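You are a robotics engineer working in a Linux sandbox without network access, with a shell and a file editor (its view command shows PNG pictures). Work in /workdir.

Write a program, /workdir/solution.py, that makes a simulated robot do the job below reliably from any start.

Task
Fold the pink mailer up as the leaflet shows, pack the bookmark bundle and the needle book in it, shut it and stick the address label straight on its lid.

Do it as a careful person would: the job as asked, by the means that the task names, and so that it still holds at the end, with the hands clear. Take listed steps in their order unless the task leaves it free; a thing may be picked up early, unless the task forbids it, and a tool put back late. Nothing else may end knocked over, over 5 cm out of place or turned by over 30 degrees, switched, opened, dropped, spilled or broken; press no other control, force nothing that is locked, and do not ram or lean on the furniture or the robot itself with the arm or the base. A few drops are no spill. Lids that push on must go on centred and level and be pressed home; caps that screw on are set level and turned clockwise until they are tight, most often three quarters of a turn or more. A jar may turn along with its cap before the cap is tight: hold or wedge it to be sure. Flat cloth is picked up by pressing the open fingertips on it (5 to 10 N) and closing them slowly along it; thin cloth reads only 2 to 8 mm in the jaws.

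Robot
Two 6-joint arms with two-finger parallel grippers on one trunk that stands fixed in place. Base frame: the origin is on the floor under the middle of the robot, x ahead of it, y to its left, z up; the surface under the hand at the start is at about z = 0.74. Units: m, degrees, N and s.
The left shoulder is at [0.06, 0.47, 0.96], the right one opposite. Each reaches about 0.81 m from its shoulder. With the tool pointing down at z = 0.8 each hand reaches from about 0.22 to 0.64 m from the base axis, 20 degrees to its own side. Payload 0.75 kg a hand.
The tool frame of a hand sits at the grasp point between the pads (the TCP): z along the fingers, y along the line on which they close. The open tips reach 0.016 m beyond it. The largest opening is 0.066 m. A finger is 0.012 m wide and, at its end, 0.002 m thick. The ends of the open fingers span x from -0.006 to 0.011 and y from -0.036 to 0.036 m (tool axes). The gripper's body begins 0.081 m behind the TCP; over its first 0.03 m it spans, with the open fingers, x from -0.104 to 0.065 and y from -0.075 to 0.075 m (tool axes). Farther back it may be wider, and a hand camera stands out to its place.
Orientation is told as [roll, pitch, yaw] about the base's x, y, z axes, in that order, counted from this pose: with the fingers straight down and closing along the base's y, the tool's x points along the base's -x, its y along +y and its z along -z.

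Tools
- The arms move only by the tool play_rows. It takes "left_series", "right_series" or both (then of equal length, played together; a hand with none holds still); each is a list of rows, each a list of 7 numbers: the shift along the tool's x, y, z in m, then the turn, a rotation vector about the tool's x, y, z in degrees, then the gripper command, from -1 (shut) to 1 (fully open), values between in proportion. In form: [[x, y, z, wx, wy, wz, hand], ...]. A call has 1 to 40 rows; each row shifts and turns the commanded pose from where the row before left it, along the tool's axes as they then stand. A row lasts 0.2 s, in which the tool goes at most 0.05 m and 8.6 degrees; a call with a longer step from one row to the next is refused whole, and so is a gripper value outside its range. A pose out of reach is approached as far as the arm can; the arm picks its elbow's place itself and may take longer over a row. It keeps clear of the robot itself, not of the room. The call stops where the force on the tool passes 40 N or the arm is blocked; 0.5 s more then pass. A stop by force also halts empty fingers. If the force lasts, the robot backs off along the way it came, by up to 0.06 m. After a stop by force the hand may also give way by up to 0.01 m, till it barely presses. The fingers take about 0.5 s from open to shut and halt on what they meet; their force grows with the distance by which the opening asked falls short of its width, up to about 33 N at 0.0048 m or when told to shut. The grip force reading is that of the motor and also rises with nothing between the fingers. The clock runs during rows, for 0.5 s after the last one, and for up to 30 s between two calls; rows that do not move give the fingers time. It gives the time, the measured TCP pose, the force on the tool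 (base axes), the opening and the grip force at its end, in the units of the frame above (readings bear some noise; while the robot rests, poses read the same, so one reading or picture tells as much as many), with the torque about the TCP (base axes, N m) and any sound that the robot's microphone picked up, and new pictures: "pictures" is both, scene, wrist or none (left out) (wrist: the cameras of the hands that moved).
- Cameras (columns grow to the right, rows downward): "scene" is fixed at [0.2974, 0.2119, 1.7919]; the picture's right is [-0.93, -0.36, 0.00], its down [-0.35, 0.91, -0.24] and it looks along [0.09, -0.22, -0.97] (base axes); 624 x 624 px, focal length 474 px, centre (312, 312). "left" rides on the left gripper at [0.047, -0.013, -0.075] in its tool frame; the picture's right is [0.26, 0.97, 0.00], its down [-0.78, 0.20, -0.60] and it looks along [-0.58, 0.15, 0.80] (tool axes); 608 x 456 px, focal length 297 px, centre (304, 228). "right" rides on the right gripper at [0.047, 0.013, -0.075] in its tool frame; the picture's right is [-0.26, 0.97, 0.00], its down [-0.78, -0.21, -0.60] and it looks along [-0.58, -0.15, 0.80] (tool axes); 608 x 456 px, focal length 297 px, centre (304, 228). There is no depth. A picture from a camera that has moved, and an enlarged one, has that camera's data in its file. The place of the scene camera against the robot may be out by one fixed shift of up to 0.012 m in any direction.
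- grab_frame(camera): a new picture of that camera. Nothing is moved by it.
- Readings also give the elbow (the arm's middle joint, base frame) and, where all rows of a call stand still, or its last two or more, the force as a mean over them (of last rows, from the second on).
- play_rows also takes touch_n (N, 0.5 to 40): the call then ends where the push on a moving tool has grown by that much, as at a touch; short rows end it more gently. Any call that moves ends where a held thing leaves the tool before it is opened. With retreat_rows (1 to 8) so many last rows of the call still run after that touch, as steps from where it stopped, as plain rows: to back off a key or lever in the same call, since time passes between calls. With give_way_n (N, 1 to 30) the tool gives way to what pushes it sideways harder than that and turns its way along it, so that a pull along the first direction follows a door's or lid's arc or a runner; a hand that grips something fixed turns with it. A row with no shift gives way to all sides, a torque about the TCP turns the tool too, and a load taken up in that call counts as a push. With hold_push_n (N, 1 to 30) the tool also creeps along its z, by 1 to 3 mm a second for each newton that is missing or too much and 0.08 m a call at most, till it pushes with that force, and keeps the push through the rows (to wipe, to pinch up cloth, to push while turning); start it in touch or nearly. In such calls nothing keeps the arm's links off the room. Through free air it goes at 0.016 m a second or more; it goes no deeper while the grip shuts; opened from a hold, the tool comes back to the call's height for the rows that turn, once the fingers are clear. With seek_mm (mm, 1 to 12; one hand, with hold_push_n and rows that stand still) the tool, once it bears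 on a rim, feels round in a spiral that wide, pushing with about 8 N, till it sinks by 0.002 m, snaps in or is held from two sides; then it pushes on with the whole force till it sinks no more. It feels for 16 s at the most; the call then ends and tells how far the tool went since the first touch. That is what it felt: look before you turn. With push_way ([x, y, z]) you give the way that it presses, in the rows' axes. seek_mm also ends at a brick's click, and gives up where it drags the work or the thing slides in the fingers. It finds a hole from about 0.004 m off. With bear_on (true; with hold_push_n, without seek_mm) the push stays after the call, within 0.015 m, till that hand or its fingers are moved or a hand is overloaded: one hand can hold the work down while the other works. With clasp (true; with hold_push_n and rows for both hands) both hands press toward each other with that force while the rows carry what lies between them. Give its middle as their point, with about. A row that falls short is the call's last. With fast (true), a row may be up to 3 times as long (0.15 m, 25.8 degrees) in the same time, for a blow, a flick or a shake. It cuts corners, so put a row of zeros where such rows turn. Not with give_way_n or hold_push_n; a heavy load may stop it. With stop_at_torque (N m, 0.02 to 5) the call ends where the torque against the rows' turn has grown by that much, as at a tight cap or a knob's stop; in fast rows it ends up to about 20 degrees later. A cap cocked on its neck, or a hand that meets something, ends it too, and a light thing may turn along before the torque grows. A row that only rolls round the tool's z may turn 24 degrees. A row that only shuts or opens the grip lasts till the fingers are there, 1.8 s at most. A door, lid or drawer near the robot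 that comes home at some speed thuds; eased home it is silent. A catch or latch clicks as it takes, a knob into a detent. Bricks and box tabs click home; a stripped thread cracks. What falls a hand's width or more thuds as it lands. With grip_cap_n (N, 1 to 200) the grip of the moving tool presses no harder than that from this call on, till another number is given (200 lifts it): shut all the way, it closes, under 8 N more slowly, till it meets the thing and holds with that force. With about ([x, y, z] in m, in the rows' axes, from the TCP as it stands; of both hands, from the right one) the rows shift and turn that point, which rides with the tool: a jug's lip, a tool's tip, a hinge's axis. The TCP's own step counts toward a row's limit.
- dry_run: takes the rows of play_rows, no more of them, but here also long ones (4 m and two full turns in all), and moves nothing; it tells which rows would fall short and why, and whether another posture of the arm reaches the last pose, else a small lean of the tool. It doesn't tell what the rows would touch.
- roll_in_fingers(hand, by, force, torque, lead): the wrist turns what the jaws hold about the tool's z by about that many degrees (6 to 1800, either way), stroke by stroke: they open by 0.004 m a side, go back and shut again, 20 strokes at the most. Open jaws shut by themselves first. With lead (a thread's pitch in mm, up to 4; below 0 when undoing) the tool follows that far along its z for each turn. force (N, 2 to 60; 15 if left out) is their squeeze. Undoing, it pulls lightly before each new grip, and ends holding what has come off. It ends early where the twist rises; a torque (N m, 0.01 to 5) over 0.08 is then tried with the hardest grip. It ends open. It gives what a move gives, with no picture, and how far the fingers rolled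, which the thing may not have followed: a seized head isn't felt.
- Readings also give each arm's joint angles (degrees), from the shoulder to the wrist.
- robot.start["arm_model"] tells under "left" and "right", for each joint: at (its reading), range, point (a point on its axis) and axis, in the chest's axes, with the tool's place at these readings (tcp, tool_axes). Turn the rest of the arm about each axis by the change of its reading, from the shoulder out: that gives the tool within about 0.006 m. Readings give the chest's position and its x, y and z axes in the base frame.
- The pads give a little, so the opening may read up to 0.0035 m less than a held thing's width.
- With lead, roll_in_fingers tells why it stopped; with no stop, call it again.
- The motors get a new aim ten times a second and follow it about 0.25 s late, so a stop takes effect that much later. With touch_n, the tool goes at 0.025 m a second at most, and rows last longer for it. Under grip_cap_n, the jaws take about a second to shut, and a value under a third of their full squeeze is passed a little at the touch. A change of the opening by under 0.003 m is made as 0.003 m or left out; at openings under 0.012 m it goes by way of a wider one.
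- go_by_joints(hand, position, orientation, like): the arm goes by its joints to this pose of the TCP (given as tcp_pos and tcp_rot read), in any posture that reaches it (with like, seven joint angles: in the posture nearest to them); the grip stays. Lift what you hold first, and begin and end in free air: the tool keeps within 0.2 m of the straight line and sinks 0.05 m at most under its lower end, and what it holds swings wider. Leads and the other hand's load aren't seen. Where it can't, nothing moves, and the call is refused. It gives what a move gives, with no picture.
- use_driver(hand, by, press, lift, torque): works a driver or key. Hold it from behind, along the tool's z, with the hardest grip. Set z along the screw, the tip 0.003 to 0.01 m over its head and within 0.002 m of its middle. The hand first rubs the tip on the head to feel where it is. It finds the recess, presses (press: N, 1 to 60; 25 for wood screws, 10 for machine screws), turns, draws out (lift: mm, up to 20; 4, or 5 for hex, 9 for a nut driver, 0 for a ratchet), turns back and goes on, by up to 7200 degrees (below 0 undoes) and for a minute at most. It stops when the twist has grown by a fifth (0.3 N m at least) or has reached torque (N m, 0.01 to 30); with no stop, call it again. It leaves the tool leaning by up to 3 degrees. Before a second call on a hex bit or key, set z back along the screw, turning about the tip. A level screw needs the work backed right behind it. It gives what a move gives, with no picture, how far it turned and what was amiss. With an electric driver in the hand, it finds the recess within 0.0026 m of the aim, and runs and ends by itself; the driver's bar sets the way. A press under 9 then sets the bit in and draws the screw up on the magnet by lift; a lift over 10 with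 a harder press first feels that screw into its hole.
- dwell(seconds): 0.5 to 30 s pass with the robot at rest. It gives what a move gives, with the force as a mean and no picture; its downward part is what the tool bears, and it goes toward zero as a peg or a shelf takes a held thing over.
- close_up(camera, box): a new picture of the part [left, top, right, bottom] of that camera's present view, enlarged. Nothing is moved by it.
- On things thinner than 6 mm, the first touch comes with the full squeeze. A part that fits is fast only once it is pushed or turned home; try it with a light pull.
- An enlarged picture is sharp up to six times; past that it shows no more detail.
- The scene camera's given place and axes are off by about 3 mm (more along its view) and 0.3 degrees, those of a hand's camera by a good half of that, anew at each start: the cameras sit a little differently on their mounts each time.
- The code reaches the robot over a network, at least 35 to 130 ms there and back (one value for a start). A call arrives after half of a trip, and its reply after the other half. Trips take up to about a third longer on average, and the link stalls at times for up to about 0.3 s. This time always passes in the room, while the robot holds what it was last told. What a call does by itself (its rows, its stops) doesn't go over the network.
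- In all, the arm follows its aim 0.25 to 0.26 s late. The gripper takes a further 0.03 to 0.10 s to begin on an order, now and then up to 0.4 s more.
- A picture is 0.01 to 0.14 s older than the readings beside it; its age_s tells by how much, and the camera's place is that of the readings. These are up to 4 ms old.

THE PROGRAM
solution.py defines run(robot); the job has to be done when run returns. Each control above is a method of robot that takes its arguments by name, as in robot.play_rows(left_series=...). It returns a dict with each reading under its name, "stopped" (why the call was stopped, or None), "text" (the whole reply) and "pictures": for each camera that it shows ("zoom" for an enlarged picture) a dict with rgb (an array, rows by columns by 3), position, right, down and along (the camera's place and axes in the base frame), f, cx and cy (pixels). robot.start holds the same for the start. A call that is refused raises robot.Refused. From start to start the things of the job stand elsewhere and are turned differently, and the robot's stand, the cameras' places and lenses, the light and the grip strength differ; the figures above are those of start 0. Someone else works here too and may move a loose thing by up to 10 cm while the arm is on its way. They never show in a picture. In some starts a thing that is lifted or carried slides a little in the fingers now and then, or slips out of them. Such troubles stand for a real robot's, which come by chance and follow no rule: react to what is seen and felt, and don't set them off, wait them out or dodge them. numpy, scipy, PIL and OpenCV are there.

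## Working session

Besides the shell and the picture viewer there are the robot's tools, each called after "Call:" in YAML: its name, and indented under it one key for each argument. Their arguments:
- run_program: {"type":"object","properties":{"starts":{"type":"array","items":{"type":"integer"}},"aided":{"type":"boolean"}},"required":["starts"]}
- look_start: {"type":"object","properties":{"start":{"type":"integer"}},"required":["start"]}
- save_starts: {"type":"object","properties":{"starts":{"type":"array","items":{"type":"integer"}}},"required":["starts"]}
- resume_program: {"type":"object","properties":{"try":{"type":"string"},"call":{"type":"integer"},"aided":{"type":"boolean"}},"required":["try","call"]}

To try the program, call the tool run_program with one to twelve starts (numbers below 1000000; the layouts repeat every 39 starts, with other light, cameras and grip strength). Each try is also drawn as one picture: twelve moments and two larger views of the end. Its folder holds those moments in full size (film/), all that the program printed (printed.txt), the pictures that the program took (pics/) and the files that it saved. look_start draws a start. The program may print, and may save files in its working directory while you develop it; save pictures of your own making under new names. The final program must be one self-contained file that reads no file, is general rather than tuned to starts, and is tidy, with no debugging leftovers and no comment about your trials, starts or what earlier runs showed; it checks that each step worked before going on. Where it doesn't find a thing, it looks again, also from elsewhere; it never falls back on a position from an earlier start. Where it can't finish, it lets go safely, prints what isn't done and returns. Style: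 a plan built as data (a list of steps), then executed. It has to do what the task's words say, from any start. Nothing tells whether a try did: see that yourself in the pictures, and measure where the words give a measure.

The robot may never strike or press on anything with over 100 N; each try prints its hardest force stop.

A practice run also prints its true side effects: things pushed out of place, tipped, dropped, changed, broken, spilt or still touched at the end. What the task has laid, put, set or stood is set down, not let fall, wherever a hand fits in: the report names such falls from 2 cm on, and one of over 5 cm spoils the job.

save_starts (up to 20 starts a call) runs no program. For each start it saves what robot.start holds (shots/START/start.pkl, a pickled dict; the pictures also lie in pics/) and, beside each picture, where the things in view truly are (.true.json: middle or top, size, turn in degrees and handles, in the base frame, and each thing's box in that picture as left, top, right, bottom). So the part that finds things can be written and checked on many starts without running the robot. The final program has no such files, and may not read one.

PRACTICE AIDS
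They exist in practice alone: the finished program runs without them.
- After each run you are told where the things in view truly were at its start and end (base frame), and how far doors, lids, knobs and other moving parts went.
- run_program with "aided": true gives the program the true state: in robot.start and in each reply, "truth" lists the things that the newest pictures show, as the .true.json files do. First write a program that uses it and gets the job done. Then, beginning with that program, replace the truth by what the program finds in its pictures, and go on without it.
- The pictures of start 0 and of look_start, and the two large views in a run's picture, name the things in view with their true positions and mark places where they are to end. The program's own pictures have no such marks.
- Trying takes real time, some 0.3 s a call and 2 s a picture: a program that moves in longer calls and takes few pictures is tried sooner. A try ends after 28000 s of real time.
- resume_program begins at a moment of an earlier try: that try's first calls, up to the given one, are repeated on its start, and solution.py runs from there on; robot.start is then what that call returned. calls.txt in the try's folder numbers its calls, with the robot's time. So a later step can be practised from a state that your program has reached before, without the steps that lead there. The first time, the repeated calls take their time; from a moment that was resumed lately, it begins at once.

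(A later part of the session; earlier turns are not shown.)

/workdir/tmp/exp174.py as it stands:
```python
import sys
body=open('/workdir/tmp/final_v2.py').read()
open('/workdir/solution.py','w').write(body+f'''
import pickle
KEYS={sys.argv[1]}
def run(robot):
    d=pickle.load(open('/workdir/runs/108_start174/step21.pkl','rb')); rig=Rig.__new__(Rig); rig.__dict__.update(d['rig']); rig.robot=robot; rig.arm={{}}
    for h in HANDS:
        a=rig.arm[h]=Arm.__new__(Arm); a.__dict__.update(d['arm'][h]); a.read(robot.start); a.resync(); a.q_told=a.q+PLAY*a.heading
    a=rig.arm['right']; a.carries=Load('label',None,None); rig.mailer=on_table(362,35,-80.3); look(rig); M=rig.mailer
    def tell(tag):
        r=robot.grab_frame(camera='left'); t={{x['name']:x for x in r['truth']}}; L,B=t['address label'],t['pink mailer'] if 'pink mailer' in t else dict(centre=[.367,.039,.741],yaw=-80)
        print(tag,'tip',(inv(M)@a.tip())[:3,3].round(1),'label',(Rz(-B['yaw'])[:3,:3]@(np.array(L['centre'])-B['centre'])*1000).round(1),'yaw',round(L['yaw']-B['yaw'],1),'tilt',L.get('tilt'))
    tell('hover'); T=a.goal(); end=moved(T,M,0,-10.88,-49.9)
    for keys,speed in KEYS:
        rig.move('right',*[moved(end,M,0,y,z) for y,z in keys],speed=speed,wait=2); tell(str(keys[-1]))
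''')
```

Call:
resume_program:
  try: "107_start174"
  call: 825
  aided: true

```text
start 174: the program ran to its end; ended at 1145 s after 17 calls; force stops 0; side effects: order label is still touched; picture: runs/110_start174/film.png
truly, at the start (base frame, m): pink mailer middle [0.384, -0.012, 0.741], turned -114.0 degrees; bookmark bundle middle [0.578, 0.332, 0.753], turned -114.0 degrees; pink mailer inside top [0.388, -0.013, 0.743], turned -114.0 degrees; needle book middle [0.484, 0.378, 0.753], turned -120.0 degrees; address label middle [0.388, -0.38, 0.815], turned -71.0 degrees; pink mailer left inner wall middle [0.459, 0.158, 0.741], turned to -0.0 degrees (shut 90.0, open 0.0); pink mailer left wall top middle [0.446, 0.129, 0.741], turned to -0.0 degrees (shut 90.0, open 0.0); pink mailer left front ear middle [0.356, 0.121, 0.741], turned to -0.0 degrees (shut 90.0, open 0.0); pink mailer left outer wall middle [0.433, 0.098, 0.741], turned to -0.0 degrees (shut 90.0, open 0.0); pink mailer right front ear middle [0.267, -0.08, 0.741], turned to -0.0 degrees (shut 90.0, open 0.0); pink mailer left back ear middle [0.501, 0.057, 0.741], turned to 0.0 degrees (shut 90.0, open 0.0); pink mailer right outer wall middle [0.335, -0.122, 0.741], turned to -0.0 degrees (shut 90.0, open 0.0); pink mailer right wall top middle [0.322, -0.152, 0.741], turned to -0.0 degrees (shut 90.0, open 0.0); pink mailer front wall middle [0.31, 0.021, 0.741], turned to 0.0 degrees (shut 90.0, open 0.0); white order tray middle [0.529, 0.356, 0.746], turned -116.0 degrees; pink mailer right inner wall middle [0.309, -0.181, 0.741], turned to -0.0 degrees (shut 90.0, open 0.0)
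truly, at the end (base frame, m): pink mailer middle [0.37, 0.041, 0.741], turned -80.0 degrees; address label middle [0.373, 0.015, 0.81], turned -80.0 degrees; pink mailer right wall top middle [0.385, -0.045, 0.8], turned to 90.8 degrees (shut 90.0, open 0.0); pink mailer right lid wing middle [0.384, -0.036, 0.78], turned to 92.9 degrees (shut 90.0, open 0.0); pink mailer right inner wall middle [0.385, -0.041, 0.772], turned to 88.5 degrees (shut 90.0, open 0.0); pink mailer lid middle [0.371, 0.042, 0.801], turned to 88.2 degrees (shut 90.0, open 0.0); pink mailer right outer wall middle [0.386, -0.048, 0.771], turned to 89.5 degrees (shut 90.0, open 0.0); pink mailer tuck flap middle [0.322, 0.033, 0.776], turned to 91.3 degrees (shut 90.0, open 0.0); pink mailer front wall middle [0.319, 0.032, 0.771], turned to 89.3 degrees (shut 90.0, open 0.0); pink mailer back wall middle [0.42, 0.05, 0.771], turned to 90.8 degrees (shut 90.0, open 0.0); pink mailer left lid wing middle [0.357, 0.118, 0.78], turned to 94.9 degrees (shut 90.0, open 0.0); pink mailer left wall top middle [0.355, 0.128, 0.8], turned to 93.1 degrees (shut 90.0, open 0.0); pink mailer left inner wall middle [0.356, 0.124, 0.771], turned to 86.1 degrees (shut 90.0, open 0.0); pink mailer left front ear middle [0.326, 0.123, 0.77], turned to 89.4 degrees (shut 90.0, open 0.0); pink mailer left outer wall middle [0.354, 0.131, 0.771], turned to 89.5 degrees (shut 90.0, open 0.0); label feeder middle [0.435, -0.364, 0.777], turned -70.0 degrees
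truly, parts that move: pink mailer left inner wall turns from 90 (shut) to 0 (open) degrees: -0 at the start, -0 to 116.7 on the way, 86.1 at the end; pink mailer left wall top turns from 90 (shut) to 0 (open) degrees: -0 at the start, -0.9 to 98.4 on the way, 93.1 at the end; pink mailer left front ear turns from 90 (shut) to 0 (open) degrees: -0 at the start, -44.5 to 167.1 on the way, 89.4 at the end; pink mailer left outer wall turns from 90 (shut) to 0 (open) degrees: -0 at the start, -5.9 to 90.7 on the way, 89.5 at the end; pink mailer right front ear turns from 90 (shut) to 0 (open) degrees: -0 at the start, -43.7 to 163 on the way, 89.5 at the end; pink mailer left back ear turns from 90 (shut) to 0 (open) degrees: 0 at the start, -61.3 to 163.6 on the way, 89.5 at the end; pink mailer right outer wall turns from 90 (shut) to 0 (open) degrees: -0 at the start, -6.6 to 90.6 on the way, 89.5 at the end; pink mailer right wall top turns from 90 (shut) to 0 (open) degrees: -0 at the start, -0.5 to 98.3 on the way, 90.8 at the end
hover tip [ 52.6  -7.  115.5] label [ 22.9   9.2 103. ] yaw -5.0 tilt 48
(0, 0) tip [ 56.3 -19.5  65. ] label [26.1 -1.6 67. ] yaw 0.0 tilt 1
(10.88, 49.9) tip [ 56.1  -9.8 107.7] label [24.9  2.7 79. ] yaw 0.0 tilt 16
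(10.88, 29.9) tip [55.5 -9.2 92.1] label [25.7  1.6 78. ] yaw 0.0 tilt 16
(8, 22) tip [ 55.4 -11.7  83.9] label [26.5  0.4 79. ] yaw 0.0 tilt 15
(5, 14) tip [ 54.8 -12.8  80.6] label [26.5  0.4 78. ] yaw 0.0 tilt 13
(2.5, 7) tip [ 55.3 -15.4  74.2] label [27.3 -0.7 74. ] yaw 0.0 tilt 7
(0, 0) tip [ 55.1 -16.4  67.8] label [26.1 -1.6 69. ] yaw 0.0 tilt 1
```

```bash
cd /workdir && python3 tmp/exp174.py "[([(10.88,35)],20),([(10.88,29.9)],20),([(8,22)],20),([(5,14)],20),([(10.88,49.9)],60),([(10.88,29.9),(3.7,10)],20),([(10.88,49.9)],60),([(10.88,29.9),(10,10)],20),([(10.88,49.9)],60),([(10.88,29.9),(2,5)],20),([(10.88,49.9)],60)]"
```

```text
(no output)
```

Call:
resume_program:
  try: "107_start174"
  call: 825
  aided: true

```text
start 174: the program ran to its end; ended at 1155 s after 25 calls; force stops 0; side effects: order label is still touched; picture: runs/111_start174/film.png
truly, at the start (base frame, m): pink mailer middle [0.384, -0.012, 0.741], turned -114.0 degrees; bookmark bundle middle [0.578, 0.332, 0.753], turned -114.0 degrees; pink mailer inside top [0.388, -0.013, 0.743], turned -114.0 degrees; needle book middle [0.484, 0.378, 0.753], turned -120.0 degrees; address label middle [0.388, -0.38, 0.815], turned -71.0 degrees; pink mailer left inner wall middle [0.459, 0.158, 0.741], turned to -0.0 degrees (shut 90.0, open 0.0); pink mailer left wall top middle [0.446, 0.129, 0.741], turned to -0.0 degrees (shut 90.0, open 0.0); pink mailer left front ear middle [0.356, 0.121, 0.741], turned to -0.0 degrees (shut 90.0, open 0.0); pink mailer left outer wall middle [0.433, 0.098, 0.741], turned to -0.0 degrees (shut 90.0, open 0.0); pink mailer right front ear middle [0.267, -0.08, 0.741], turned to -0.0 degrees (shut 90.0, open 0.0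); pink mailer left back ear middle [0.501, 0.057, 0.741], turned to 0.0 degrees (shut 90.0, open 0.0); pink mailer right outer wall middle [0.335, -0.122, 0.741], turned to -0.0 degrees (shut 90.0, open 0.0); pink mailer right wall top middle [0.322, -0.152, 0.741], turned to -0.0 degrees (shut 90.0, open 0.0); pink mailer front wall middle [0.31, 0.021, 0.741], turned to 0.0 degrees (shut 90.0, open 0.0); white order tray middle [0.529, 0.356, 0.746], turned -116.0 degrees; pink mailer right inner wall middle [0.309, -0.181, 0.741], turned to -0.0 degrees (shut 90.0, open 0.0)
truly, at the end (base frame, m): pink mailer middle [0.369, 0.041, 0.741], turned -80.0 degrees; address label middle [0.377, 0.015, 0.838], turned -83.0 degrees; pink mailer right wall top middle [0.384, -0.045, 0.8], turned to 90.8 degrees (shut 90.0, open 0.0); pink mailer lid middle [0.369, 0.041, 0.798], turned to 91.5 degrees (shut 90.0, open 0.0); pink mailer right lid wing middle [0.384, -0.036, 0.777], turned to 92.9 degrees (shut 90.0, open 0.0); pink mailer right inner wall middle [0.384, -0.041, 0.772], turned to 88.5 degrees (shut 90.0, open 0.0); pink mailer right front ear middle [0.356, -0.05, 0.77], turned to 89.5 degrees (shut 90.0, open 0.0); pink mailer right outer wall middle [0.385, -0.048, 0.771], turned to 89.5 degrees (shut 90.0, open 0.0); pink mailer tuck flap middle [0.321, 0.033, 0.77], turned to 88.0 degrees (shut 90.0, open 0.0); pink mailer front wall middle [0.318, 0.032, 0.771], turned to 89.4 degrees (shut 90.0, open 0.0); pink mailer back wall middle [0.419, 0.05, 0.771], turned to 91.1 degrees (shut 90.0, open 0.0); pink mailer left wall top middle [0.354, 0.128, 0.8], turned to 93.1 degrees (shut 90.0, open 0.0); pink mailer left lid wing middle [0.357, 0.118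, 0.777], turned to 94.9 degrees (shut 90.0, open 0.0); pink mailer left inner wall middle [0.354, 0.124, 0.771], turned to 86.2 degrees (shut 90.0, open 0.0); pink mailer left front ear middle [0.325, 0.122, 0.77], turned to 89.4 degrees (shut 90.0, open 0.0); pink mailer left outer wall middle [0.353, 0.131, 0.771], turned to 89.5 degrees (shut 90.0, open 0.0)
truly, parts that move: pink mailer left inner wall turns from 90 (shut) to 0 (open) degrees: -0 at the start, -0 to 86.2 on the way, 86.2 at the end; pink mailer left wall top turns from 90 (shut) to 0 (open) degrees: -0 at the start, -0 to 93.2 on the way, 93.1 at the end; pink mailer left front ear turns from 90 (shut) to 0 (open) degrees: -0 at the start, -0 to 89.4 on the way, 89.4 at the end; pink mailer left outer wall turns from 90 (shut) to 0 (open) degrees: -0 at the start, -0 to 89.5 on the way, 89.5 at the end; pink mailer right front ear turns from 90 (shut) to 0 (open) degrees: -0 at the start, -0 to 89.5 on the way, 89.5 at the end; pink mailer left back ear turns from 90 (shut) to 0 (open) degrees: 0 at the start, 0 to 0 on the way, 0 at the end; pink mailer right outer wall turns from 90 (shut) to 0 (open) degrees: -0 at the start, -0 to 89.5 on the way, 89.5 at the end; pink mailer right wall top turns from 90 (shut) to 0 (open) degrees: -0 at the start, -0 to 90.9 on the way, 90.8 at the end
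hover tip [ 52.6  -7.  115.5] label [ 22.9   9.2 103. ] yaw -5.0 tilt 48
(10.88, 35) tip [55.  -9.2 99.5] label [24.7  7.8 88. ] yaw -5.0 tilt 48
(10.88, 29.9) tip [54.9 -9.5 95.1] label [25.1  9.8 86. ] yaw -7.0 tilt 44
(8, 22) tip [ 56.1 -10.3  85.9] label [27.4 11.4 84. ] yaw -11.0 tilt 42
(5, 14) tip [ 55.  -13.7  78.7] label [27.9  8.3 82. ] yaw -14.0 tilt 42
(10.88, 49.9) tip [ 55.1  -9.  110.6] label [25.5  6.7 98. ] yaw -5.0 tilt 48
(3.7, 10) tip [ 55.4 -12.7  78.3] label [28.8  8.1 82. ] yaw -14.0 tilt 42
(10.88, 49.9) tip [ 55.4  -8.8 110.8] label [26.5  6.5 98. ] yaw -5.0 tilt 47
(10, 10) tip [55.3 -9.  78.2] label [29.4 11.1 82. ] yaw -14.0 tilt 41
(10.88, 49.9) tip [ 55.   -9.6 108.9] label [26.   3.5 96. ] yaw -4.0 tilt 47
(2, 5) tip [ 54.8 -14.   77.6] label [28.5  6.1 80. ] yaw -13.0 tilt 39
(10.88, 49.9) tip [ 55.8  -9.2 110.8] label [27.   3.4 97. ] yaw -3.0 tilt 45
```

```bash
cd /workdir && python3 tmp/exp174.py "[([(30,49.9)],40),([(27,40)],20),([(22,35)],20),([(16,29)],20),([(10,22)],20),([(5,14)],20),([(2,7)],20),([(0,0)],20)]"
```

```text
(no output)
```

Call:
resume_program:
  try: "107_start174"
  call: 825
  aided: true

```text
start 174: the program ran to its end; ended at 1144 s after 19 calls; force stops 0; side effects: order label is still touched; picture: runs/112_start174/film.png
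truly, at the start (base frame, m): pink mailer middle [0.384, -0.012, 0.741], turned -114.0 degrees; bookmark bundle middle [0.578, 0.332, 0.753], turned -114.0 degrees; pink mailer inside top [0.388, -0.013, 0.743], turned -114.0 degrees; needle book middle [0.484, 0.378, 0.753], turned -120.0 degrees; address label middle [0.388, -0.38, 0.815], turned -71.0 degrees; pink mailer left inner wall middle [0.459, 0.158, 0.741], turned to -0.0 degrees (shut 90.0, open 0.0); pink mailer left wall top middle [0.446, 0.129, 0.741], turned to -0.0 degrees (shut 90.0, open 0.0); pink mailer left front ear middle [0.356, 0.121, 0.741], turned to -0.0 degrees (shut 90.0, open 0.0); pink mailer left outer wall middle [0.433, 0.098, 0.741], turned to -0.0 degrees (shut 90.0, open 0.0); pink mailer right front ear middle [0.267, -0.08, 0.741], turned to -0.0 degrees (shut 90.0, open 0.0); pink mailer left back ear middle [0.501, 0.057, 0.741], turned to 0.0 degrees (shut 90.0, open 0.0); pink mailer right outer wall middle [0.335, -0.122, 0.741], turned to -0.0 degrees (shut 90.0, open 0.0); pink mailer right wall top middle [0.322, -0.152, 0.741], turned to -0.0 degrees (shut 90.0, open 0.0); pink mailer front wall middle [0.31, 0.021, 0.741], turned to 0.0 degrees (shut 90.0, open 0.0); white order tray middle [0.529, 0.356, 0.746], turned -116.0 degrees; pink mailer right inner wall middle [0.309, -0.181, 0.741], turned to -0.0 degrees (shut 90.0, open 0.0)
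truly, at the end (base frame, m): pink mailer middle [0.367, 0.04, 0.741], turned -80.0 degrees; address label middle [0.371, 0.015, 0.809], turned -80.0 degrees; pink mailer right wall top middle [0.383, -0.047, 0.8], turned to 90.9 degrees (shut 90.0, open 0.0); pink mailer right lid wing middle [0.382, -0.037, 0.777], turned to 92.9 degrees (shut 90.0, open 0.0); pink mailer right inner wall middle [0.382, -0.043, 0.772], turned to 88.4 degrees (shut 90.0, open 0.0); pink mailer lid middle [0.368, 0.04, 0.798], turned to 91.5 degrees (shut 90.0, open 0.0); pink mailer right outer wall middle [0.383, -0.05, 0.771], turned to 89.5 degrees (shut 90.0, open 0.0); pink mailer tuck flap middle [0.319, 0.031, 0.77], turned to 88.1 degrees (shut 90.0, open 0.0); pink mailer front wall middle [0.316, 0.031, 0.771], turned to 89.3 degrees (shut 90.0, open 0.0); pink mailer back wall middle [0.418, 0.048, 0.771], turned to 91.1 degrees (shut 90.0, open 0.0); pink mailer left lid wing middle [0.355, 0.116, 0.777], turned to 94.9 degrees (shut 90.0, open 0.0); pink mailer left wall top middle [0.352, 0.126, 0.8], turned to 93.2 degrees (shut 90.0, open 0.0); pink mailer left inner wall middle [0.353, 0.122, 0.771], turned to 86.1 degrees (shut 90.0, open 0.0); pink mailer left front ear middle [0.323, 0.121, 0.77], turned to 89.4 degrees (shut 90.0, open 0.0); pink mailer left outer wall middle [0.352, 0.129, 0.771], turned to 89.5 degrees (shut 90.0, open 0.0); label feeder middle [0.435, -0.364, 0.777], turned -70.0 degrees
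truly, parts that move: pink mailer left inner wall turns from 90 (shut) to 0 (open) degrees: -0 at the start, -0 to 86.1 on the way, 86.1 at the end; pink mailer left wall top turns from 90 (shut) to 0 (open) degrees: -0 at the start, -0 to 93.2 on the way, 93.2 at the end; pink mailer left front ear turns from 90 (shut) to 0 (open) degrees: -0 at the start, -0 to 89.4 on the way, 89.4 at the end; pink mailer left outer wall turns from 90 (shut) to 0 (open) degrees: -0 at the start, -0 to 89.5 on the way, 89.5 at the end; pink mailer right front ear turns from 90 (shut) to 0 (open) degrees: -0 at the start, -0 to -0 on the way, -0 at the end; pink mailer left back ear turns from 90 (shut) to 0 (open) degrees: 0 at the start, 0 to 0 on the way, 0 at the end; pink mailer right outer wall turns from 90 (shut) to 0 (open) degrees: -0 at the start, -0 to 89.5 on the way, 89.5 at the end; pink mailer right wall top turns from 90 (shut) to 0 (open) degrees: -0 at the start, -0 to 90.9 on the way, 90.9 at the end
hover tip [ 52.6  -7.  115.5] label [ 22.9   9.2 103. ] yaw -5.0 tilt 48
(30, 49.9) tip [ 54.9  10.2 114.1] label [ 24.9  26.1 102. ] yaw -5.0 tilt 49
(27, 40) tip [ 55.8   7.6 105.2] label [26.5 23.8 93. ] yaw -5.0 tilt 49
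(22, 35) tip [55.5  2.8 98.7] label [26.  20.8 88. ] yaw -6.0 tilt 46
(16, 29) tip [54.1 -3.5 91.7] label [25.3 16.9 86. ] yaw -8.0 tilt 43
(10, 22) tip [55.4 -8.2 86.5] label [26.8 13.6 84. ] yaw -11.0 tilt 43
(5, 14) tip [ 55.4 -13.   79.5] label [28.   9.3 81. ] yaw -13.0 tilt 42
(2, 7) tip [ 54.7 -13.8  78.2] label [28.   9.3 83. ] yaw -16.0 tilt 43
(0, 0) tip [ 55.  -18.3  66. ] label [25.3 -0.4 68. ] yaw 0.0 tilt 2
```

```bash
cd /workdir && python3 final.py && cmp solution.py tmp/final_v2.py && echo same && wc -l solution.py && diff -r src tmp/src_v2 && echo srcsame; ls runs | tail -20
```

```text
2820 lines
same
2820 solution.py
srcsame
106_start172
107_start174
107_start175
107_start177
107_start178
107_start180
107_start181
107_start183
107_start184
107_start186
107_start187
107_start189
107_start190
108_start174
108_start181
108_start190
109_start174
110_start174
111_start174
112_start174
```

```bash
cd /workdir && cat src/h_pack.py
```

```text
## Packing and shutting
Load=namedtuple('Load','name grip origin')  # grip: the pose of the fingertips in the thing's frame
def item_grip(tilt): return shift(0,0,-12)@Ry(tilt)@hand((0,0,0),-EZ,EY,EX)
def way_in(M,name,grip,turn):
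    """The way of a hand that brings a thing over the left wall and down into the mailer."""
    floor=ITEMS[name].floor; spots=[(-165,-43,99),(-40,-38,95),(0,-14,91),(0,-3,floor+46),(0,2,floor+21)]
    return [M@shift(*spot)@Rx(6)@Rz(turn)@grip for spot in spots]
def set_out(rig):
    """Leaves the mailer where it can be packed, shut and labelled, with both hands off it."""
    M=np.eye(4); work=[('left',way_in(M,'needle book',item_grip(0),180)[1:]),('left',shut_poses(M,rig.folds)[::3])]
    lay=lay_way(M,corner_grip(0,1)); make_room(rig,[*work,('right',[*lay,moved(lay[-1],M,0,-35,-6)])],'right')
    for h in HANDS: park(rig,h)
def is_set_out(rig):
    look(rig,'lid'); return not any(arm.holds for arm in rig.arm.values())
def pack(rig,name):
    """Takes a thing by its long sides and sets it down in the mailer."""
    h='left'; arm=rig.arm[h]; size=ITEMS[name].size; opening=min(66,size[1]+16); park(rig,h); look(rig,'lid'); item=find_item(rig,name)
    card=cKDTree(at(rig.mailer,card_points(rig.folds)))
    def rate(option):
        grip=item_grip(option[0]); T=item@Rz(option[1])@grip
        return min(ease(rig,h,[up(T,95),T],card,'tray')[0],ease(rig,h,way_in(rig.mailer,name,grip,option[2]))[0])
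    _,(tilt,turn,turn_in)=first_good([(tilt,turn,turn_in) for tilt in(0,12,-12,24,-24) for turn in(0,180) for turn_in in(180,0)],rate)
    grip=item_grip(tilt); item=item@Rz(turn); travel(rig,h,up(item@grip,60),ease(rig,h,[up(item@grip,95),item@grip])[1],opening,[up(item@grip,35)]); rig.settle(h)
    item=look_again(rig,h,name,item); T=item@grip; rig.move(h,up(T,20),free=True); rig.move(h,T,speed=30)
    if arm.lag()[2]<-5: raise Trouble(f'a finger came down on something beside the {name}')
    pinch(rig,h,size[1]-1,name,slack=3.5,wait=1,grip_cap_n=25); arm.carries=Load(name,grip,item)
    rig.move(h,up(T,95),speed=80); check_grip(rig,h); look(rig,'lid'); way=way_in(rig.mailer,name,grip,turn_in)
    rig.move(h,Swing(arm.solve(way[0],bend=ease(rig,h,way)[1])),free=True); check_grip(rig,h); look(rig)
    way=way_in(rig.mailer,name,grip_now(rig,h),turn_in); rig.move(h,*way[1:3],speed=80,free=True); check_grip(rig,h); rig.move(h,*way[3:],speed=40)
    if arm.lag()[2]<-13: raise Trouble(f'the {name} does not go down into the mailer')
    arm.carries=None; unpinch(rig,h,size[1]+5,*[moved(way[4],rig.mailer,*d) for d in((0,-4,20),(0,-22,80-ITEMS[name].floor))],speed=40)
def grip_now(rig,h):
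    """The grip on a carried thing, which may have slid along the fingers."""
    arm=rig.arm[h]; load=arm.carries; expected=arm.tip()@inv(load.grip); now,seen=search_thing([view_from(rig,h)],load.name,expected,24,0); slid=(inv(expected)@now)[0,3]; dev('in hand',round(seen,2),round(slid,1))
    return shift(-slid*(seen>.35),0,0)@load.grip
def is_packed(rig,name):
    size,floor=ITEMS[name]; plane=rig.mailer@shift(0,0,floor+size[2]); T,seen=search_thing(take_views(rig,around(plane,110),['left']),name,plane,56,90)
    corners=at(inv(rig.mailer)@T,CORNERS*size/2); dev('packed',round(seen,2),np.abs(corners[:,:2]).max(0).round())
    return seen>.5 and np.all(np.abs(corners[:,:2])<(92,60))
def check_grip(rig,h):
    arm=rig.arm[h]
    if abs(arm.opening-arm.held_width)>4:
        name=arm.carries.name; arm.carries=None; unpinch(rig,h,66); raise Trouble(f'the {name} slipped out of the fingers')
def put_back(rig,h):
    """Sets a carried thing down where it was taken."""
    arm=rig.arm[h]; load=arm.carries; T=load.origin@load.grip; here=arm.goal()
    rig.move(h,up(here,max(0,TABLE+95-here[2,3]))); travel(rig,h,up(T,95),then=[up(T,30)]); rig.move(h,up(T,2),speed=30)
    arm.carries=None; unpinch(rig,h,66,up(T,70))
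def on_lid(lid,tuck,name,d):
    """The point on the outside of the lid or its tuck flap that lies d beyond the crease between them."""
    return at(folded(name,{'back':90,'lid':lid,'tuck':tuck}),(2,209.9+d,0))
def lid_touch(M,point,slope,offset):
    R=Rx(slope)[:3,:3]; return posed(M,-1,point+5.8*sind(25)*R[:,2],R@lean(25,0),R@EY,-EX,offset)
def straddle(M,lid,tuck,slope=None,width=58):
    """One fingertip lies on the tuck flap; the other one on the lid, unless a slope of the hand is given."""
    point=on_lid(lid,tuck,'tuck',38); span=on_lid(lid,tuck,'lid',-34)-point
    if slope is None: slope,width=atan2d(span[2],span[1]),np.linalg.norm(span)
    return To(lid_touch(M,point,slope,-width/2),width,(0,0,-np.interp(lid,[0,50,70],[5,8,12])))
SHUT_KEYS=[(-15,88,0),(0,90,-6),(12,90,-12),(25,91),(35,95),(45,102),(52,109),(57,113),(63,113),(69,112)]
PUSH_HOME=[(74,50,30,14),(80,56,18,17),(86,58,8,19),(91,58,3,18)]  # the lid's angle, the opening, the slope, the push
LID_EDGE=(-20,-34)  # from the label's spot
def shut_keys(folds):
    """The keys that are still to go from where the lid and its tuck flap stand."""
    lid,tuck=folds['lid'],folds['tuck']; slope=[np.interp(lid,[-15,12],[0,-12])]*int(lid<18)
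    return [(lid,tuck,*slope),(lid+3,tuck+12,*slope)]+[key for key in SHUT_KEYS if key[0]>lid+6]
def shut_poses(M,folds):
    poses=[straddle(M,*key).pose for key in shut_keys(folds)]; return [moved(poses[0],M,0,12,22),*poses]
def wings_out(rig): return [h for h in HANDS if rig.folds[LETTER[h]+'wing']<55]
def shut(rig):
    """Shuts the lid with its wings in; if it only stands ajar, a press on its front edge will do."""
    park(rig,'right'); look(rig,'lid','tuck','L wing','R wing')
    if wings_out(rig) and rig.folds['lid']<20: fold_wing(rig,wings_out(rig)[0]); set_out(rig); look(rig,'lid','tuck','L wing','R wing')
    if wings_out(rig): raise Trouble('a wing of the lid stands out')
    if rig.folds['lid']<66: return draw_lid_down(rig)
    dab(rig,[LID_EDGE],20); let_go(rig,'left')
def draw_lid_down(rig):
    """Draws the lid down by its tuck flap, steers the flap behind the front wall and pushes the lid home."""
    h='left'; arm=rig.arm[h]
    approach(rig,h,shut_poses(rig.mailer,rig.folds),58,'lid','tuck')
    rig.move(h,*shut_poses(rig.mailer,rig.folds)[:2],free=True)
    for key in shut_keys(rig.folds)[1:]:
        rig.folds.update(lid=key[0],tuck=key[1]); rig.move(h,straddle(rig.mailer,*key),speed=30,turn=20); dev('lid',key[:2],angles=('lid','tuck'),force=h,when=key[0] in(0,35,57,69))
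        if key[0] in(35,57): look(rig,slack=2)
    for lid,width,slope,push in PUSH_HOME:
        rig.folds.update(lid=lid,tuck=180-lid); T=lid_touch(rig.mailer,on_lid(lid,0,'lid',-31),slope,width/2)
        rig.move(h,To(T,width,-push*(rig.mailer@Rx(lid/2-45))[:3,2]),speed=25,wait=1); dev('home',lid,angles=('lid','tuck'),force=h)
        if arm.lag()[2]<-10: break
    rig.move(h,Push(0),up(arm.goal(),70))
def is_shut(rig):
    """A lid that stands ajar shows only from the side."""
    look(rig,slack=10); peer(rig,'left',up(rig.mailer,60),260,(50,35)); look(rig,'lid',otherwise={'lid':70,'tuck':103})
    return rig.folds['lid']>86 and not wings_out(rig)
## The label
LABEL_SPOT=shift(20,1,60)  # where the leaflet shows it
HINGE=-11.5  # the line about which the label's free edge bends up
def corner_grip(swing,flip):
    """The pads lie on the faces of the label's right front corner."""
    R=Rz(swing)[:3,:3]; return hand((30,-22,0),R@EY,EZ,flip*R@EX)
def tilted(pitch,y=HINGE): return shift(0,y,0)@Rx(-pitch)@shift(0,-y,0)
SAG=tilted(5.5)@shift(30,0,0)@Ry(-4.5)@shift(-30,0,0)  # how the label hangs from the corner that is held
def peel_way(label,grip,pitch):
    """The lower pad, sloping by pitch, rises under the free edge and bends it up against the upper pad."""
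    def under(bend,width,z=0): return To(label@shift(0,23.5*(cosd(pitch)-cosd(bend)),23.5*(sind(bend)-sind(pitch))+z)@tilted(pitch)@shift(0,0,width/2)@grip,width)
    start=under(0,50,-7)
    return [To(back(start.pose,30),50),start]+[under(share*pitch,width) for share,width in((0,50),(.25,40),(.5,28),(.75,16),(1,6),(1,0))]
def lay_way(M,grip,pitch=40):
    """The label comes down on its far edge, and then lies down flat up to the corner that is held."""
    return [M@LABEL_SPOT@shift(0,0,z)@tilted(pitch,y)@grip for z,y in((45,35),(20,35),(0,35),(0,HINGE))]
def peel_label(rig):
    h='right'; arm=rig.arm[h]
    if arm.carries: return
    stand_clear(rig); look(rig); label=find_label(rig)
    def poses(grip,pitch): way=peel_way(label,grip,pitch); return [way[0].pose,way[1].pose,way[-1].pose,up(way[-1].pose,85),*lay_way(rig.mailer,grip)]
    def rate(option): return ease(rig,h,poses(corner_grip(*option[:2]),option[2]),touch='feeder')[0]
    rating,(swing,flip,pitch)=first_good([(swing,flip,pitch) for pitch in(50,55,45,60,40,65,35,70) for swing in(0,-20,20) for flip in(1,-1)],rate)
    dev('label plan',round(rating),swing,flip,pitch)
    grip=corner_grip(swing,flip); start=poses(grip,pitch)[0]; travel(rig,h,up(start,15),ease(rig,h,poses(grip,pitch),touch='feeder')[1],50,[start]); rig.settle(h)
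    label=look_again(rig,h,'label',label,enough=.25); way=peel_way(label,grip,pitch); rig.move(h,*way[:2],speed=30,free=True); rig.move(h,*way[2:],Grip(0,4),speed=20)
    dev('label pinch',round(arm.opening,1)); arm.carries=Load('label',grip,label); rig.move(h,up(way[-1].pose,20),speed=30); rig.move(h,up(way[-1].pose,85))
def see_label(rig,expected,extent,turn):
    """The label's pose near the expected one, and how much of its outline is seen."""
    views=take_views(rig,around(expected,90),['left'])
    return max((search_thing(views,name,expected,extent,turn) for name in('label','shaded label')),key=lambda found:found[1])
def label_is_held(rig):
    """Brings the label over the lid, where the other hand sees how it lies in the fingers."""
    h='right'; arm=rig.arm[h]
    if not arm.carries: return False
    way=lay_way(rig.mailer,arm.carries.grip); travel(rig,h,way[0]); rig.settle(h); expected=arm.tip()@inv(arm.carries.grip)@SAG
    peer(rig,'left',expected); label,seen=see_label(rig,expected,24,20); dev('label held',round(seen,2),diff(expected,label))
    if seen>.55: arm.carries=arm.carries._replace(grip=SAG@inv(label)@arm.tip())
    if seen<.3: arm.carries=None
    return arm.carries is not None
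def lower_label(rig):
    h='right'; look(rig,slack=10); way=lay_way(rig.mailer,rig.arm[h].carries.grip); rig.move(h,*way[:2],free=True); rig.settle(h); look(rig)
    way=lay_way(rig.mailer,rig.arm[h].carries.grip); rig.move(h,way[1],free=True); rig.move(h,*way[2:],speed=20,wait=2)
def lay_label(rig):
    """Lays the label on the lid without pressing it; if it lies askew there, it is lifted and laid anew."""
    arm=rig.arm['right']; lower_label(rig)
    for _ in range(2):
        look(rig); spot=rig.mailer@LABEL_SPOT; label,seen=see_label(rig,spot,16,10); length,angle=apart(spot,label); dev('label laid',round(seen,2),diff(spot,label))
        if seen<.55 or length<9 and angle<2.5: return
        arm.carries=arm.carries._replace(grip=inv(lay_way(rig.mailer,np.eye(4))[-1])@spot@inv(label)@arm.goal()); lower_label(rig)
def label_is_laid(rig):
    arm=rig.arm['right']; return apart(arm.tip(),lay_way(rig.mailer,arm.carries.grip)[-1])[0]<17
def dab(rig,points,force):
    """Presses on the lid at these points from the label's spot with the left fingertips, and stays on the last one."""
    h='left'; other=rig.arm['right']; busy=cKDTree(arm_points(other.h,other.q+other.offset,12))
    def poses(leaning): return [stand(rig.mailer@LABEL_SPOT,-1,(x,y,0),*leaning) for x,y in points]
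    def rate(leaning): return ease(rig,h,[up(poses(leaning)[0],40),*poses(leaning)],busy,width=0)[0]
    rating,leaning=first_good([(tilt,azimuth,roll) for roll in(90,-90,0) for tilt in(20,28,35,44,10) for azimuth in(15,35,0,-30)],rate); dev('dab',round(rating),leaning)
    way=poses(leaning); let_go(rig,h); travel(rig,h,up(way[0],40),ease(rig,h,[up(way[0],40),*way])[1],0)
    for T in way[:-1]: rig.move(h,up(T,12),T,Push(force),Grip(0,2),Push(0),up(T,12),speed=50)
    rig.move(h,up(way[-1],12),way[-1],Push(force+3),speed=50); rig.arm[h].holds='lid'
def leave_label(rig):
    """The glue clings to the lower finger, so the other hand sticks the label down while that one slides out."""
    h='right'; arm=rig.arm[h]
    if arm.carries:
        dab(rig,[(-30,23),(0,23),(30,23),(-30,0),(8,7)],9); T=lay_way(rig.mailer,arm.carries.grip)[-1]; T=T@shift(0,6*np.sign(T[2,1]),0)
        rig.move(h,To(T,12),Grip(12,2),speed=20); arm.carries=None
        for d in(6,12,20,35): rig.move(h,moved(T,rig.mailer,0,-d,0),speed=20,wait=2)
        rig.move(h,up(arm.goal(),40))
    park(rig,h); let_go(rig,'left')
def label_is_on(rig):
    peer(rig,'left',rig.mailer@LABEL_SPOT,260); look(rig,slack=10); label,seen=see_label(rig,rig.mailer@LABEL_SPOT,32,30); dev('label on',round(seen,2),diff(rig.mailer@LABEL_SPOT,label))
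    return seen>.5 and np.all(np.abs(at(inv(rig.mailer)@label,CORNERS*(45,35,0))[:,:2])<(88,54))
def rub_label(rig):
    """Presses the label down all over, from its middle outward."""
    dab(rig,[(0,0),(-30,0),(-30,23),(0,23),(30,23),(30,0),(30,-23),(0,-23),(-30,-23)],9); let_go(rig,'left')
def stand_clear(rig):
    for h in HANDS: park(rig,h)
def is_clear(rig): return all(np.linalg.norm(arm.tip()[:3,3]-rig.mailer[:3,3])>200 for arm in rig.arm.values())
```

```bash
cd /workdir && cat tmp/exp174.py && cat tmp/r174b.py && cat src/b_arms.py
```

```text
import sys
body=open('/workdir/tmp/final_v2.py').read()
open('/workdir/solution.py','w').write(body+f'''
import pickle
KEYS={sys.argv[1]}
def run(robot):
    d=pickle.load(open('/workdir/runs/108_start174/step21.pkl','rb')); rig=Rig.__new__(Rig); rig.__dict__.update(d['rig']); rig.robot=robot; rig.arm={{}}
    for h in HANDS:
        a=rig.arm[h]=Arm.__new__(Arm); a.__dict__.update(d['arm'][h]); a.read(robot.start); a.resync(); a.q_told=a.q+PLAY*a.heading
    a=rig.arm['right']; a.carries=Load('label',None,None); rig.mailer=on_table(362,35,-80.3); look(rig); M=rig.mailer
    def tell(tag):
        r=robot.grab_frame(camera='left'); t={{x['name']:x for x in r['truth']}}; L,B=t['address label'],t['pink mailer'] if 'pink mailer' in t else dict(centre=[.367,.039,.741],yaw=-80)
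        print(tag,'tip',(inv(M)@a.tip())[:3,3].round(1),'label',(Rz(-B['yaw'])[:3,:3]@(np.array(L['centre'])-B['centre'])*1000).round(1),'yaw',round(L['yaw']-B['yaw'],1),'tilt',L.get('tilt'))
    tell('hover'); T=a.goal(); end=moved(T,M,0,-10.88,-49.9)
    for keys,speed in KEYS:
        rig.move('right',*[moved(end,M,0,y,z) for y,z in keys],speed=speed,wait=2); tell(str(keys[-1]))
''')
import sys,json,pickle,cv2,numpy as np
sys.path.insert(0,'/workdir/tmp'); import final_v2 as S
from final_v2 import *
np.set_printoptions(precision=0,suppress=True)
def restore(path):
    d=pickle.load(open(path,'rb')); rig=Rig.__new__(Rig); rig.__dict__.update(d['rig']); rig.arm={}
    for h in HANDS:
        a=rig.arm[h]=Arm.__new__(Arm); a.__dict__.update(d['arm'][h])
        if a.carries: a.carries=Load(*a.carries[1:])
    return rig
if __name__=='__main__':
    rig=restore('/workdir/runs/108_start174/step20.pkl'); label=restore('/workdir/runs/108_start174/step21.pkl').arm['right'].carries.origin
    rig.mailer=on_table(362,35,-80.3); h='right'; res=[]
    for pitch in(50,55,45,60,40,65,35,70):
        for swing in(0,-20,20):
            for flip in(1,-1):
                g=corner_grip(swing,flip); way=peel_way(label,g,pitch); P=[way[0].pose,way[1].pose,way[-1].pose,up(way[-1].pose,85)]; L=lay_way(rig.mailer,g)
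                r,b=ease(rig,h,P+L,touch='feeder'); res.append((round(r),swing,flip,pitch,b,round(ease(rig,h,P,touch='feeder')[0]),round(ease(rig,h,L)[0])))
    for r in sorted(res,reverse=True)[:8]:
        print(r); g=corner_grip(*r[1:3])
        for T in lay_way(rig.mailer,g)[1:]: q=rig.arm[h].solve(T,bend=r[4]); print('   ',q,round(box_room(PLATFORM,at(T,BODY))),round(box_room(PLATFORM,at(links(h,q)[3],FOREARM))),links(h,q)[4][:3,3])
## Driving the soft arms
PLAY=np.array([.13,.60,.35,.12,.12,.10])  # how far friction lets each joint trail its command
STIFFNESS=np.radians([150,530,450,156,74,21.])*1000  # N mm a degree
class Trouble(Exception):
    """A step went otherwise than it should."""
class OutOfReach(Trouble):
    """An arm cannot take a pose."""
class Refusal(Trouble):
    """The robot would not do what it was told."""
# A way is a list of poses and of these. What is left out stays as it is.
To=namedtuple('To','pose width force',defaults=(None,None))
Swing=namedtuple('Swing','posture')
Grip=namedtuple('Grip','width rows',defaults=(3,))
Push=namedtuple('Push','down')
class Arm:
    """One arm. Its posture reads q, is wanted at q_wanted and is commanded to q_told."""
    def __init__(s,h,reply):
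        s.h=h; s.offset=s.usual_offset=np.zeros(6); s.mount=np.eye(4); s.heading=np.zeros(6); s.holds=None; s.carries=None; s.held_width=0; s.told=[]; s.q_expected=None
        s.read(reply); s.width=s.opening; s.resync()
    def read(s,reply): s.q=refine(s.h,read_pose(reply,s.h),read_joints(reply,s.h)); s.opening=reply[s.h+'_opening']*1000
    def resync(s): s.q_told=s.q.copy(); s.q_wanted=s.q.copy(); s.force=np.zeros(3)
    def tip(s,q=None): return fk(s.h,(s.q if q is None else q)+s.offset)@TIP
    def goal(s): return s.tip(s.q_wanted)
    def lag(s): return (s.goal()-s.tip())[:3,3]
    def is_gripping(s): return s.opening>s.width+2.5
    def correct(s,change):
        """Takes note that in this posture the hand is truly off by change."""
        q=s.q+s.offset; s.offset=refine(s.h,change@fk(s.h,q),q)-s.q
    def lacking(s,way):
        """The push along way that would take the fingertips to where they are wanted."""
        J=way@jacobian(s.h,s.q+s.offset,s.tip()[:3,3])[0]; return way@s.lag()/np.radians(J@(J/STIFFNESS))
    def solve(s,T,near=None,bend=0):
        """The posture for a pose of the fingertips: with the wrist bent that way, or else next to near."""
        found=[q-s.offset for q in ik(s.h,T@inv(TIP))]; found=[q for q in found if np.all(q>LIMITS[:,0]+1.5) and np.all(q<LIMITS[:,1]-1.5)]
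        if not found: raise OutOfReach(f'the {s.h} hand cannot reach {T[:3,3].round()}')
        near=s.q_wanted if near is None else near
        return min(found,key=lambda q:-bend*q[4] if bend else np.abs(q-near).sum())
    def swing(s,start,end):
        """Postures from start to end, a row apart. The forearm rolls only while the wrist is bent."""
        t=np.linspace(0,1,101); fine=start+np.outer(t,end-start)
        share=np.cumsum(np.minimum(np.abs(fine[:,4]),20)**2+1); roll=start[3]+(end[3]-start[3])*(share-share[0])/(share[-1]-share[0])
        fine[:,5]=np.clip(fine[:,5]+fine[:,3]-roll,-173,173); fine[:,3]=roll
        tips=[s.tip(q) for q in fine[::10]]; gaps=np.array([apart(A,B) for A,B in zip(tips,tips[1:])])
        rows=np.r_[0,np.cumsum(np.max([gaps[:,0]/35,gaps[:,1]/6.5,np.abs(np.diff(fine[::10],axis=0)).max(1)/9],0))]+t[::10]*1e-6
        picks=np.interp(np.linspace(0,rows[-1],int(rows[-1])+2)[1:],rows,t[::10])
        return np.array([np.interp(picks,t,joint) for joint in fine.T]).T
    def line(s,q,end,speed,turn):
        """Postures along the straight line from q to the pose end, each with its share of the way."""
        start=s.tip(q); length,angle=apart(start,end); n=np.ceil(max(length/(speed*.2),angle/(turn*.2),1)); t=0
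        while t<1-1e-9:
            step=min(1/n,1-t)
            while np.abs((ahead:=s.solve(between(start,end,t+step),q))-q).max()>=9:
                step/=2
                if step<.02/n: raise OutOfReach(f'the {s.h} wrist cannot follow to {end[:3,3].round()}')
            t,q=t+step,ahead
            yield t,q
    def plan(s,way,speed,turn):
        """The posture, opening and force for each row of a way."""
        states=[(s.q_wanted,s.width,s.force)]
        for part in way:
            q,width,force=states[-1]
            if isinstance(part,Grip): states+=[(q,part.width,force)]*part.rows
            elif isinstance(part,Push): states+=[(q,width,force*(1-t)-t*part.down*EZ) for t in (1/3,2/3,1)]
            elif isinstance(part,Swing): states+=[(x,width,force) for x in s.swing(q,part.posture)]
            else:
                part=part if isinstance(part,To) else To(part)
                wider=0 if part.width is None else part.width-width; end=force if part.force is None else np.array(part.force,float)
                states+=[(x,width+t*wider,force*(1-t)+t*end) for t,x in s.line(q,part.pose,speed,turn)]
        return states[1:]
    def rows(s,states):
        """The rows that lead the soft, sticky joints through these states."""
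        rows=[]; s.q_expected=s.q.copy(); s.told=[]
        for q,width,force in states:
            load=jacobian(s.h,q+s.offset,s.tip(q)[:3,3])[0].T@force/STIFFNESS
            change=np.where(np.abs(q-s.q_wanted)>.03,q-s.q_wanted,load) if force.any() else q-s.q_expected
            moving=np.abs(change)>(.005 if force.any() else .03)
            s.heading=np.where(moving,np.sign(change),s.heading); s.q_expected=np.where(moving,q,s.q_expected)
            told=q+PLAY*s.heading+load; start=fk(s.h,s.q_told); length,angle=apart(start,fk(s.h,told)); excess=max(length/48,angle/8.3)
            if excess>1: told=s.q_told+(told-s.q_told)*.97/excess
            step=inv(start)@fk(s.h,told)
            rows.append(np.r_[step[:3,3]/1000,rotvec(step[:3,:3]),np.clip(width/33-1,-1,1)].tolist())
            s.q_told,s.q_wanted,s.force,s.width=told,q,force,width; s.told.append(told)
        return rows
    def trim(s):
        """Learns from a move through free air how far the robot's command has drifted from q_told."""
        drift=between(np.eye(4),inv(fk(s.h,s.q_expected))@fk(s.h,s.q),.7); s.q_told=refine(s.h,fk(s.h,s.q_told)@drift,s.q_told)
class Rig:
    """The robot and what is known of the things before it."""
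    def __init__(s,robot):
        s.robot=robot; s.arm={h:Arm(h,robot.start) for h in HANDS}; s.scene=robot.start['pictures']['scene']; s.scene_pose=camera_pose(s.scene)
        s.mailer=WORK_AREA; s.folds=dict.fromkeys(PANELS,0); s.things={}; s.far_end=575; s.clicked=False; s.locked=set()
    def call(s,name,**arguments):
        try: reply=getattr(s.robot,name)(**arguments)
        except s.robot.Refused as reason: raise Refusal(f'the robot refused: {reason}') from None
        if 'left_tcp_pos' in reply:
            for arm in s.arm.values(): arm.read(reply)
        s.clicked|='click' in reply.get('text','')
        return reply
    def play(s,states,free=False,wait=0,**options):
        """Plays rows for one or both hands. Any stop lets both arms go slack, so their pushes are taken up again."""
        n=max(map(len,states.values()))+wait; states={h:x+x[-1:]*(n-len(x)) for h,x in states.items()}; done=breaks=0
        while done<n:
            reply=s.call('play_rows',**{h+'_series':s.arm[h].rows(x[done:done+40]) for h,x in states.items()},**options)
            stop,short=reply['stopped'],re.search(r'out of reach.*?row (\d+)',reply['text'])
            if not stop and not short: done+=40; continue
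            breaks+=1
            if breaks>6 or (stop and 'left the tool' not in stop):
                for arm in s.arm.values(): arm.resync()
                raise Trouble('a hand was stopped')
            if stop:
                for arm in s.arm.values(): arm.q_told=arm.q.copy()
                idle={h+'_series':arm.rows([(arm.q_wanted,arm.width,arm.force)]*2) for h,arm in s.arm.items() if h not in states}
                if idle: s.call('play_rows',**idle)
                done=min(done+int(re.search(r'row (\d+)',stop+' row 1')[1])-1,n-1)
            else:
                for h in states: s.arm[h].q_told=s.arm[h].told[int(short[1])-1]
                done+=int(short[1])
        for h in states:
            arm=s.arm[h]; length,angle=apart(arm.tip(),arm.goal())
            if length>45 or angle>15 or abs(arm.q[3]-arm.q_wanted[3])>100:
                dev('astray',arm.q.round(),arm.q_wanted.round()); arm.resync(); raise Trouble(f'the {h} hand is not where it was sent')
            if free and not arm.force.any(): arm.trim()
    def move(s,h,*way,speed=60,turn=25,**how):
        """Takes one hand along a way. Rows cannot tell which way a wrist is to bend, so the joints take that part."""
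        arm=s.arm[h]; states=arm.plan(way,speed,turn)
        while True:
            bends=np.array([q[4] for q,_,_ in states])*np.sign(arm.q_wanted[4]); beyond=np.flatnonzero(bends<-7)
            if not len(beyond): return s.play({h:states},**how)
            before=np.flatnonzero(bends[:beyond[0]]>7); states,first=states[beyond[0]:],states[:before.max(initial=-1)+1]
            if first: s.play({h:first},free=True)
            s.go_by_joints(h,states[0][0])
    def go_by_joints(s,h,q):
        arm=s.arm[h]; T=fk(h,q); sg=SIDE[h]; turn=Rotation.from_matrix(T[:3,:3]@DOWN).as_euler('xyz',degrees=True)
        reply=s.call('go_by_joints',hand=h,position=(T[:3,3]/1000).tolist(),orientation=turn.tolist(),like=np.insert(q*[sg,1,1,sg,1,sg],2,0).tolist()); arm.resync()
        dev('by joints',(arm.q-q).round(1))
        if reply['stopped']: raise Trouble(f'the {h} arm was stopped')
        arm.q_told,arm.q_wanted=q,q
    def settle(s,h):
        """Brings a free hand to rest where it is wanted."""
        arm=s.arm[h]
        for _ in range(4):
            s.move(h,Grip(arm.width,2),free=True); length,angle=apart(arm.tip(),arm.goal())
            if length<3 and angle<1: return
        dev('unsettled',h,round(length),round(angle,1))
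        if length>10: raise Trouble(f'something is in the way of the {h} hand')
```

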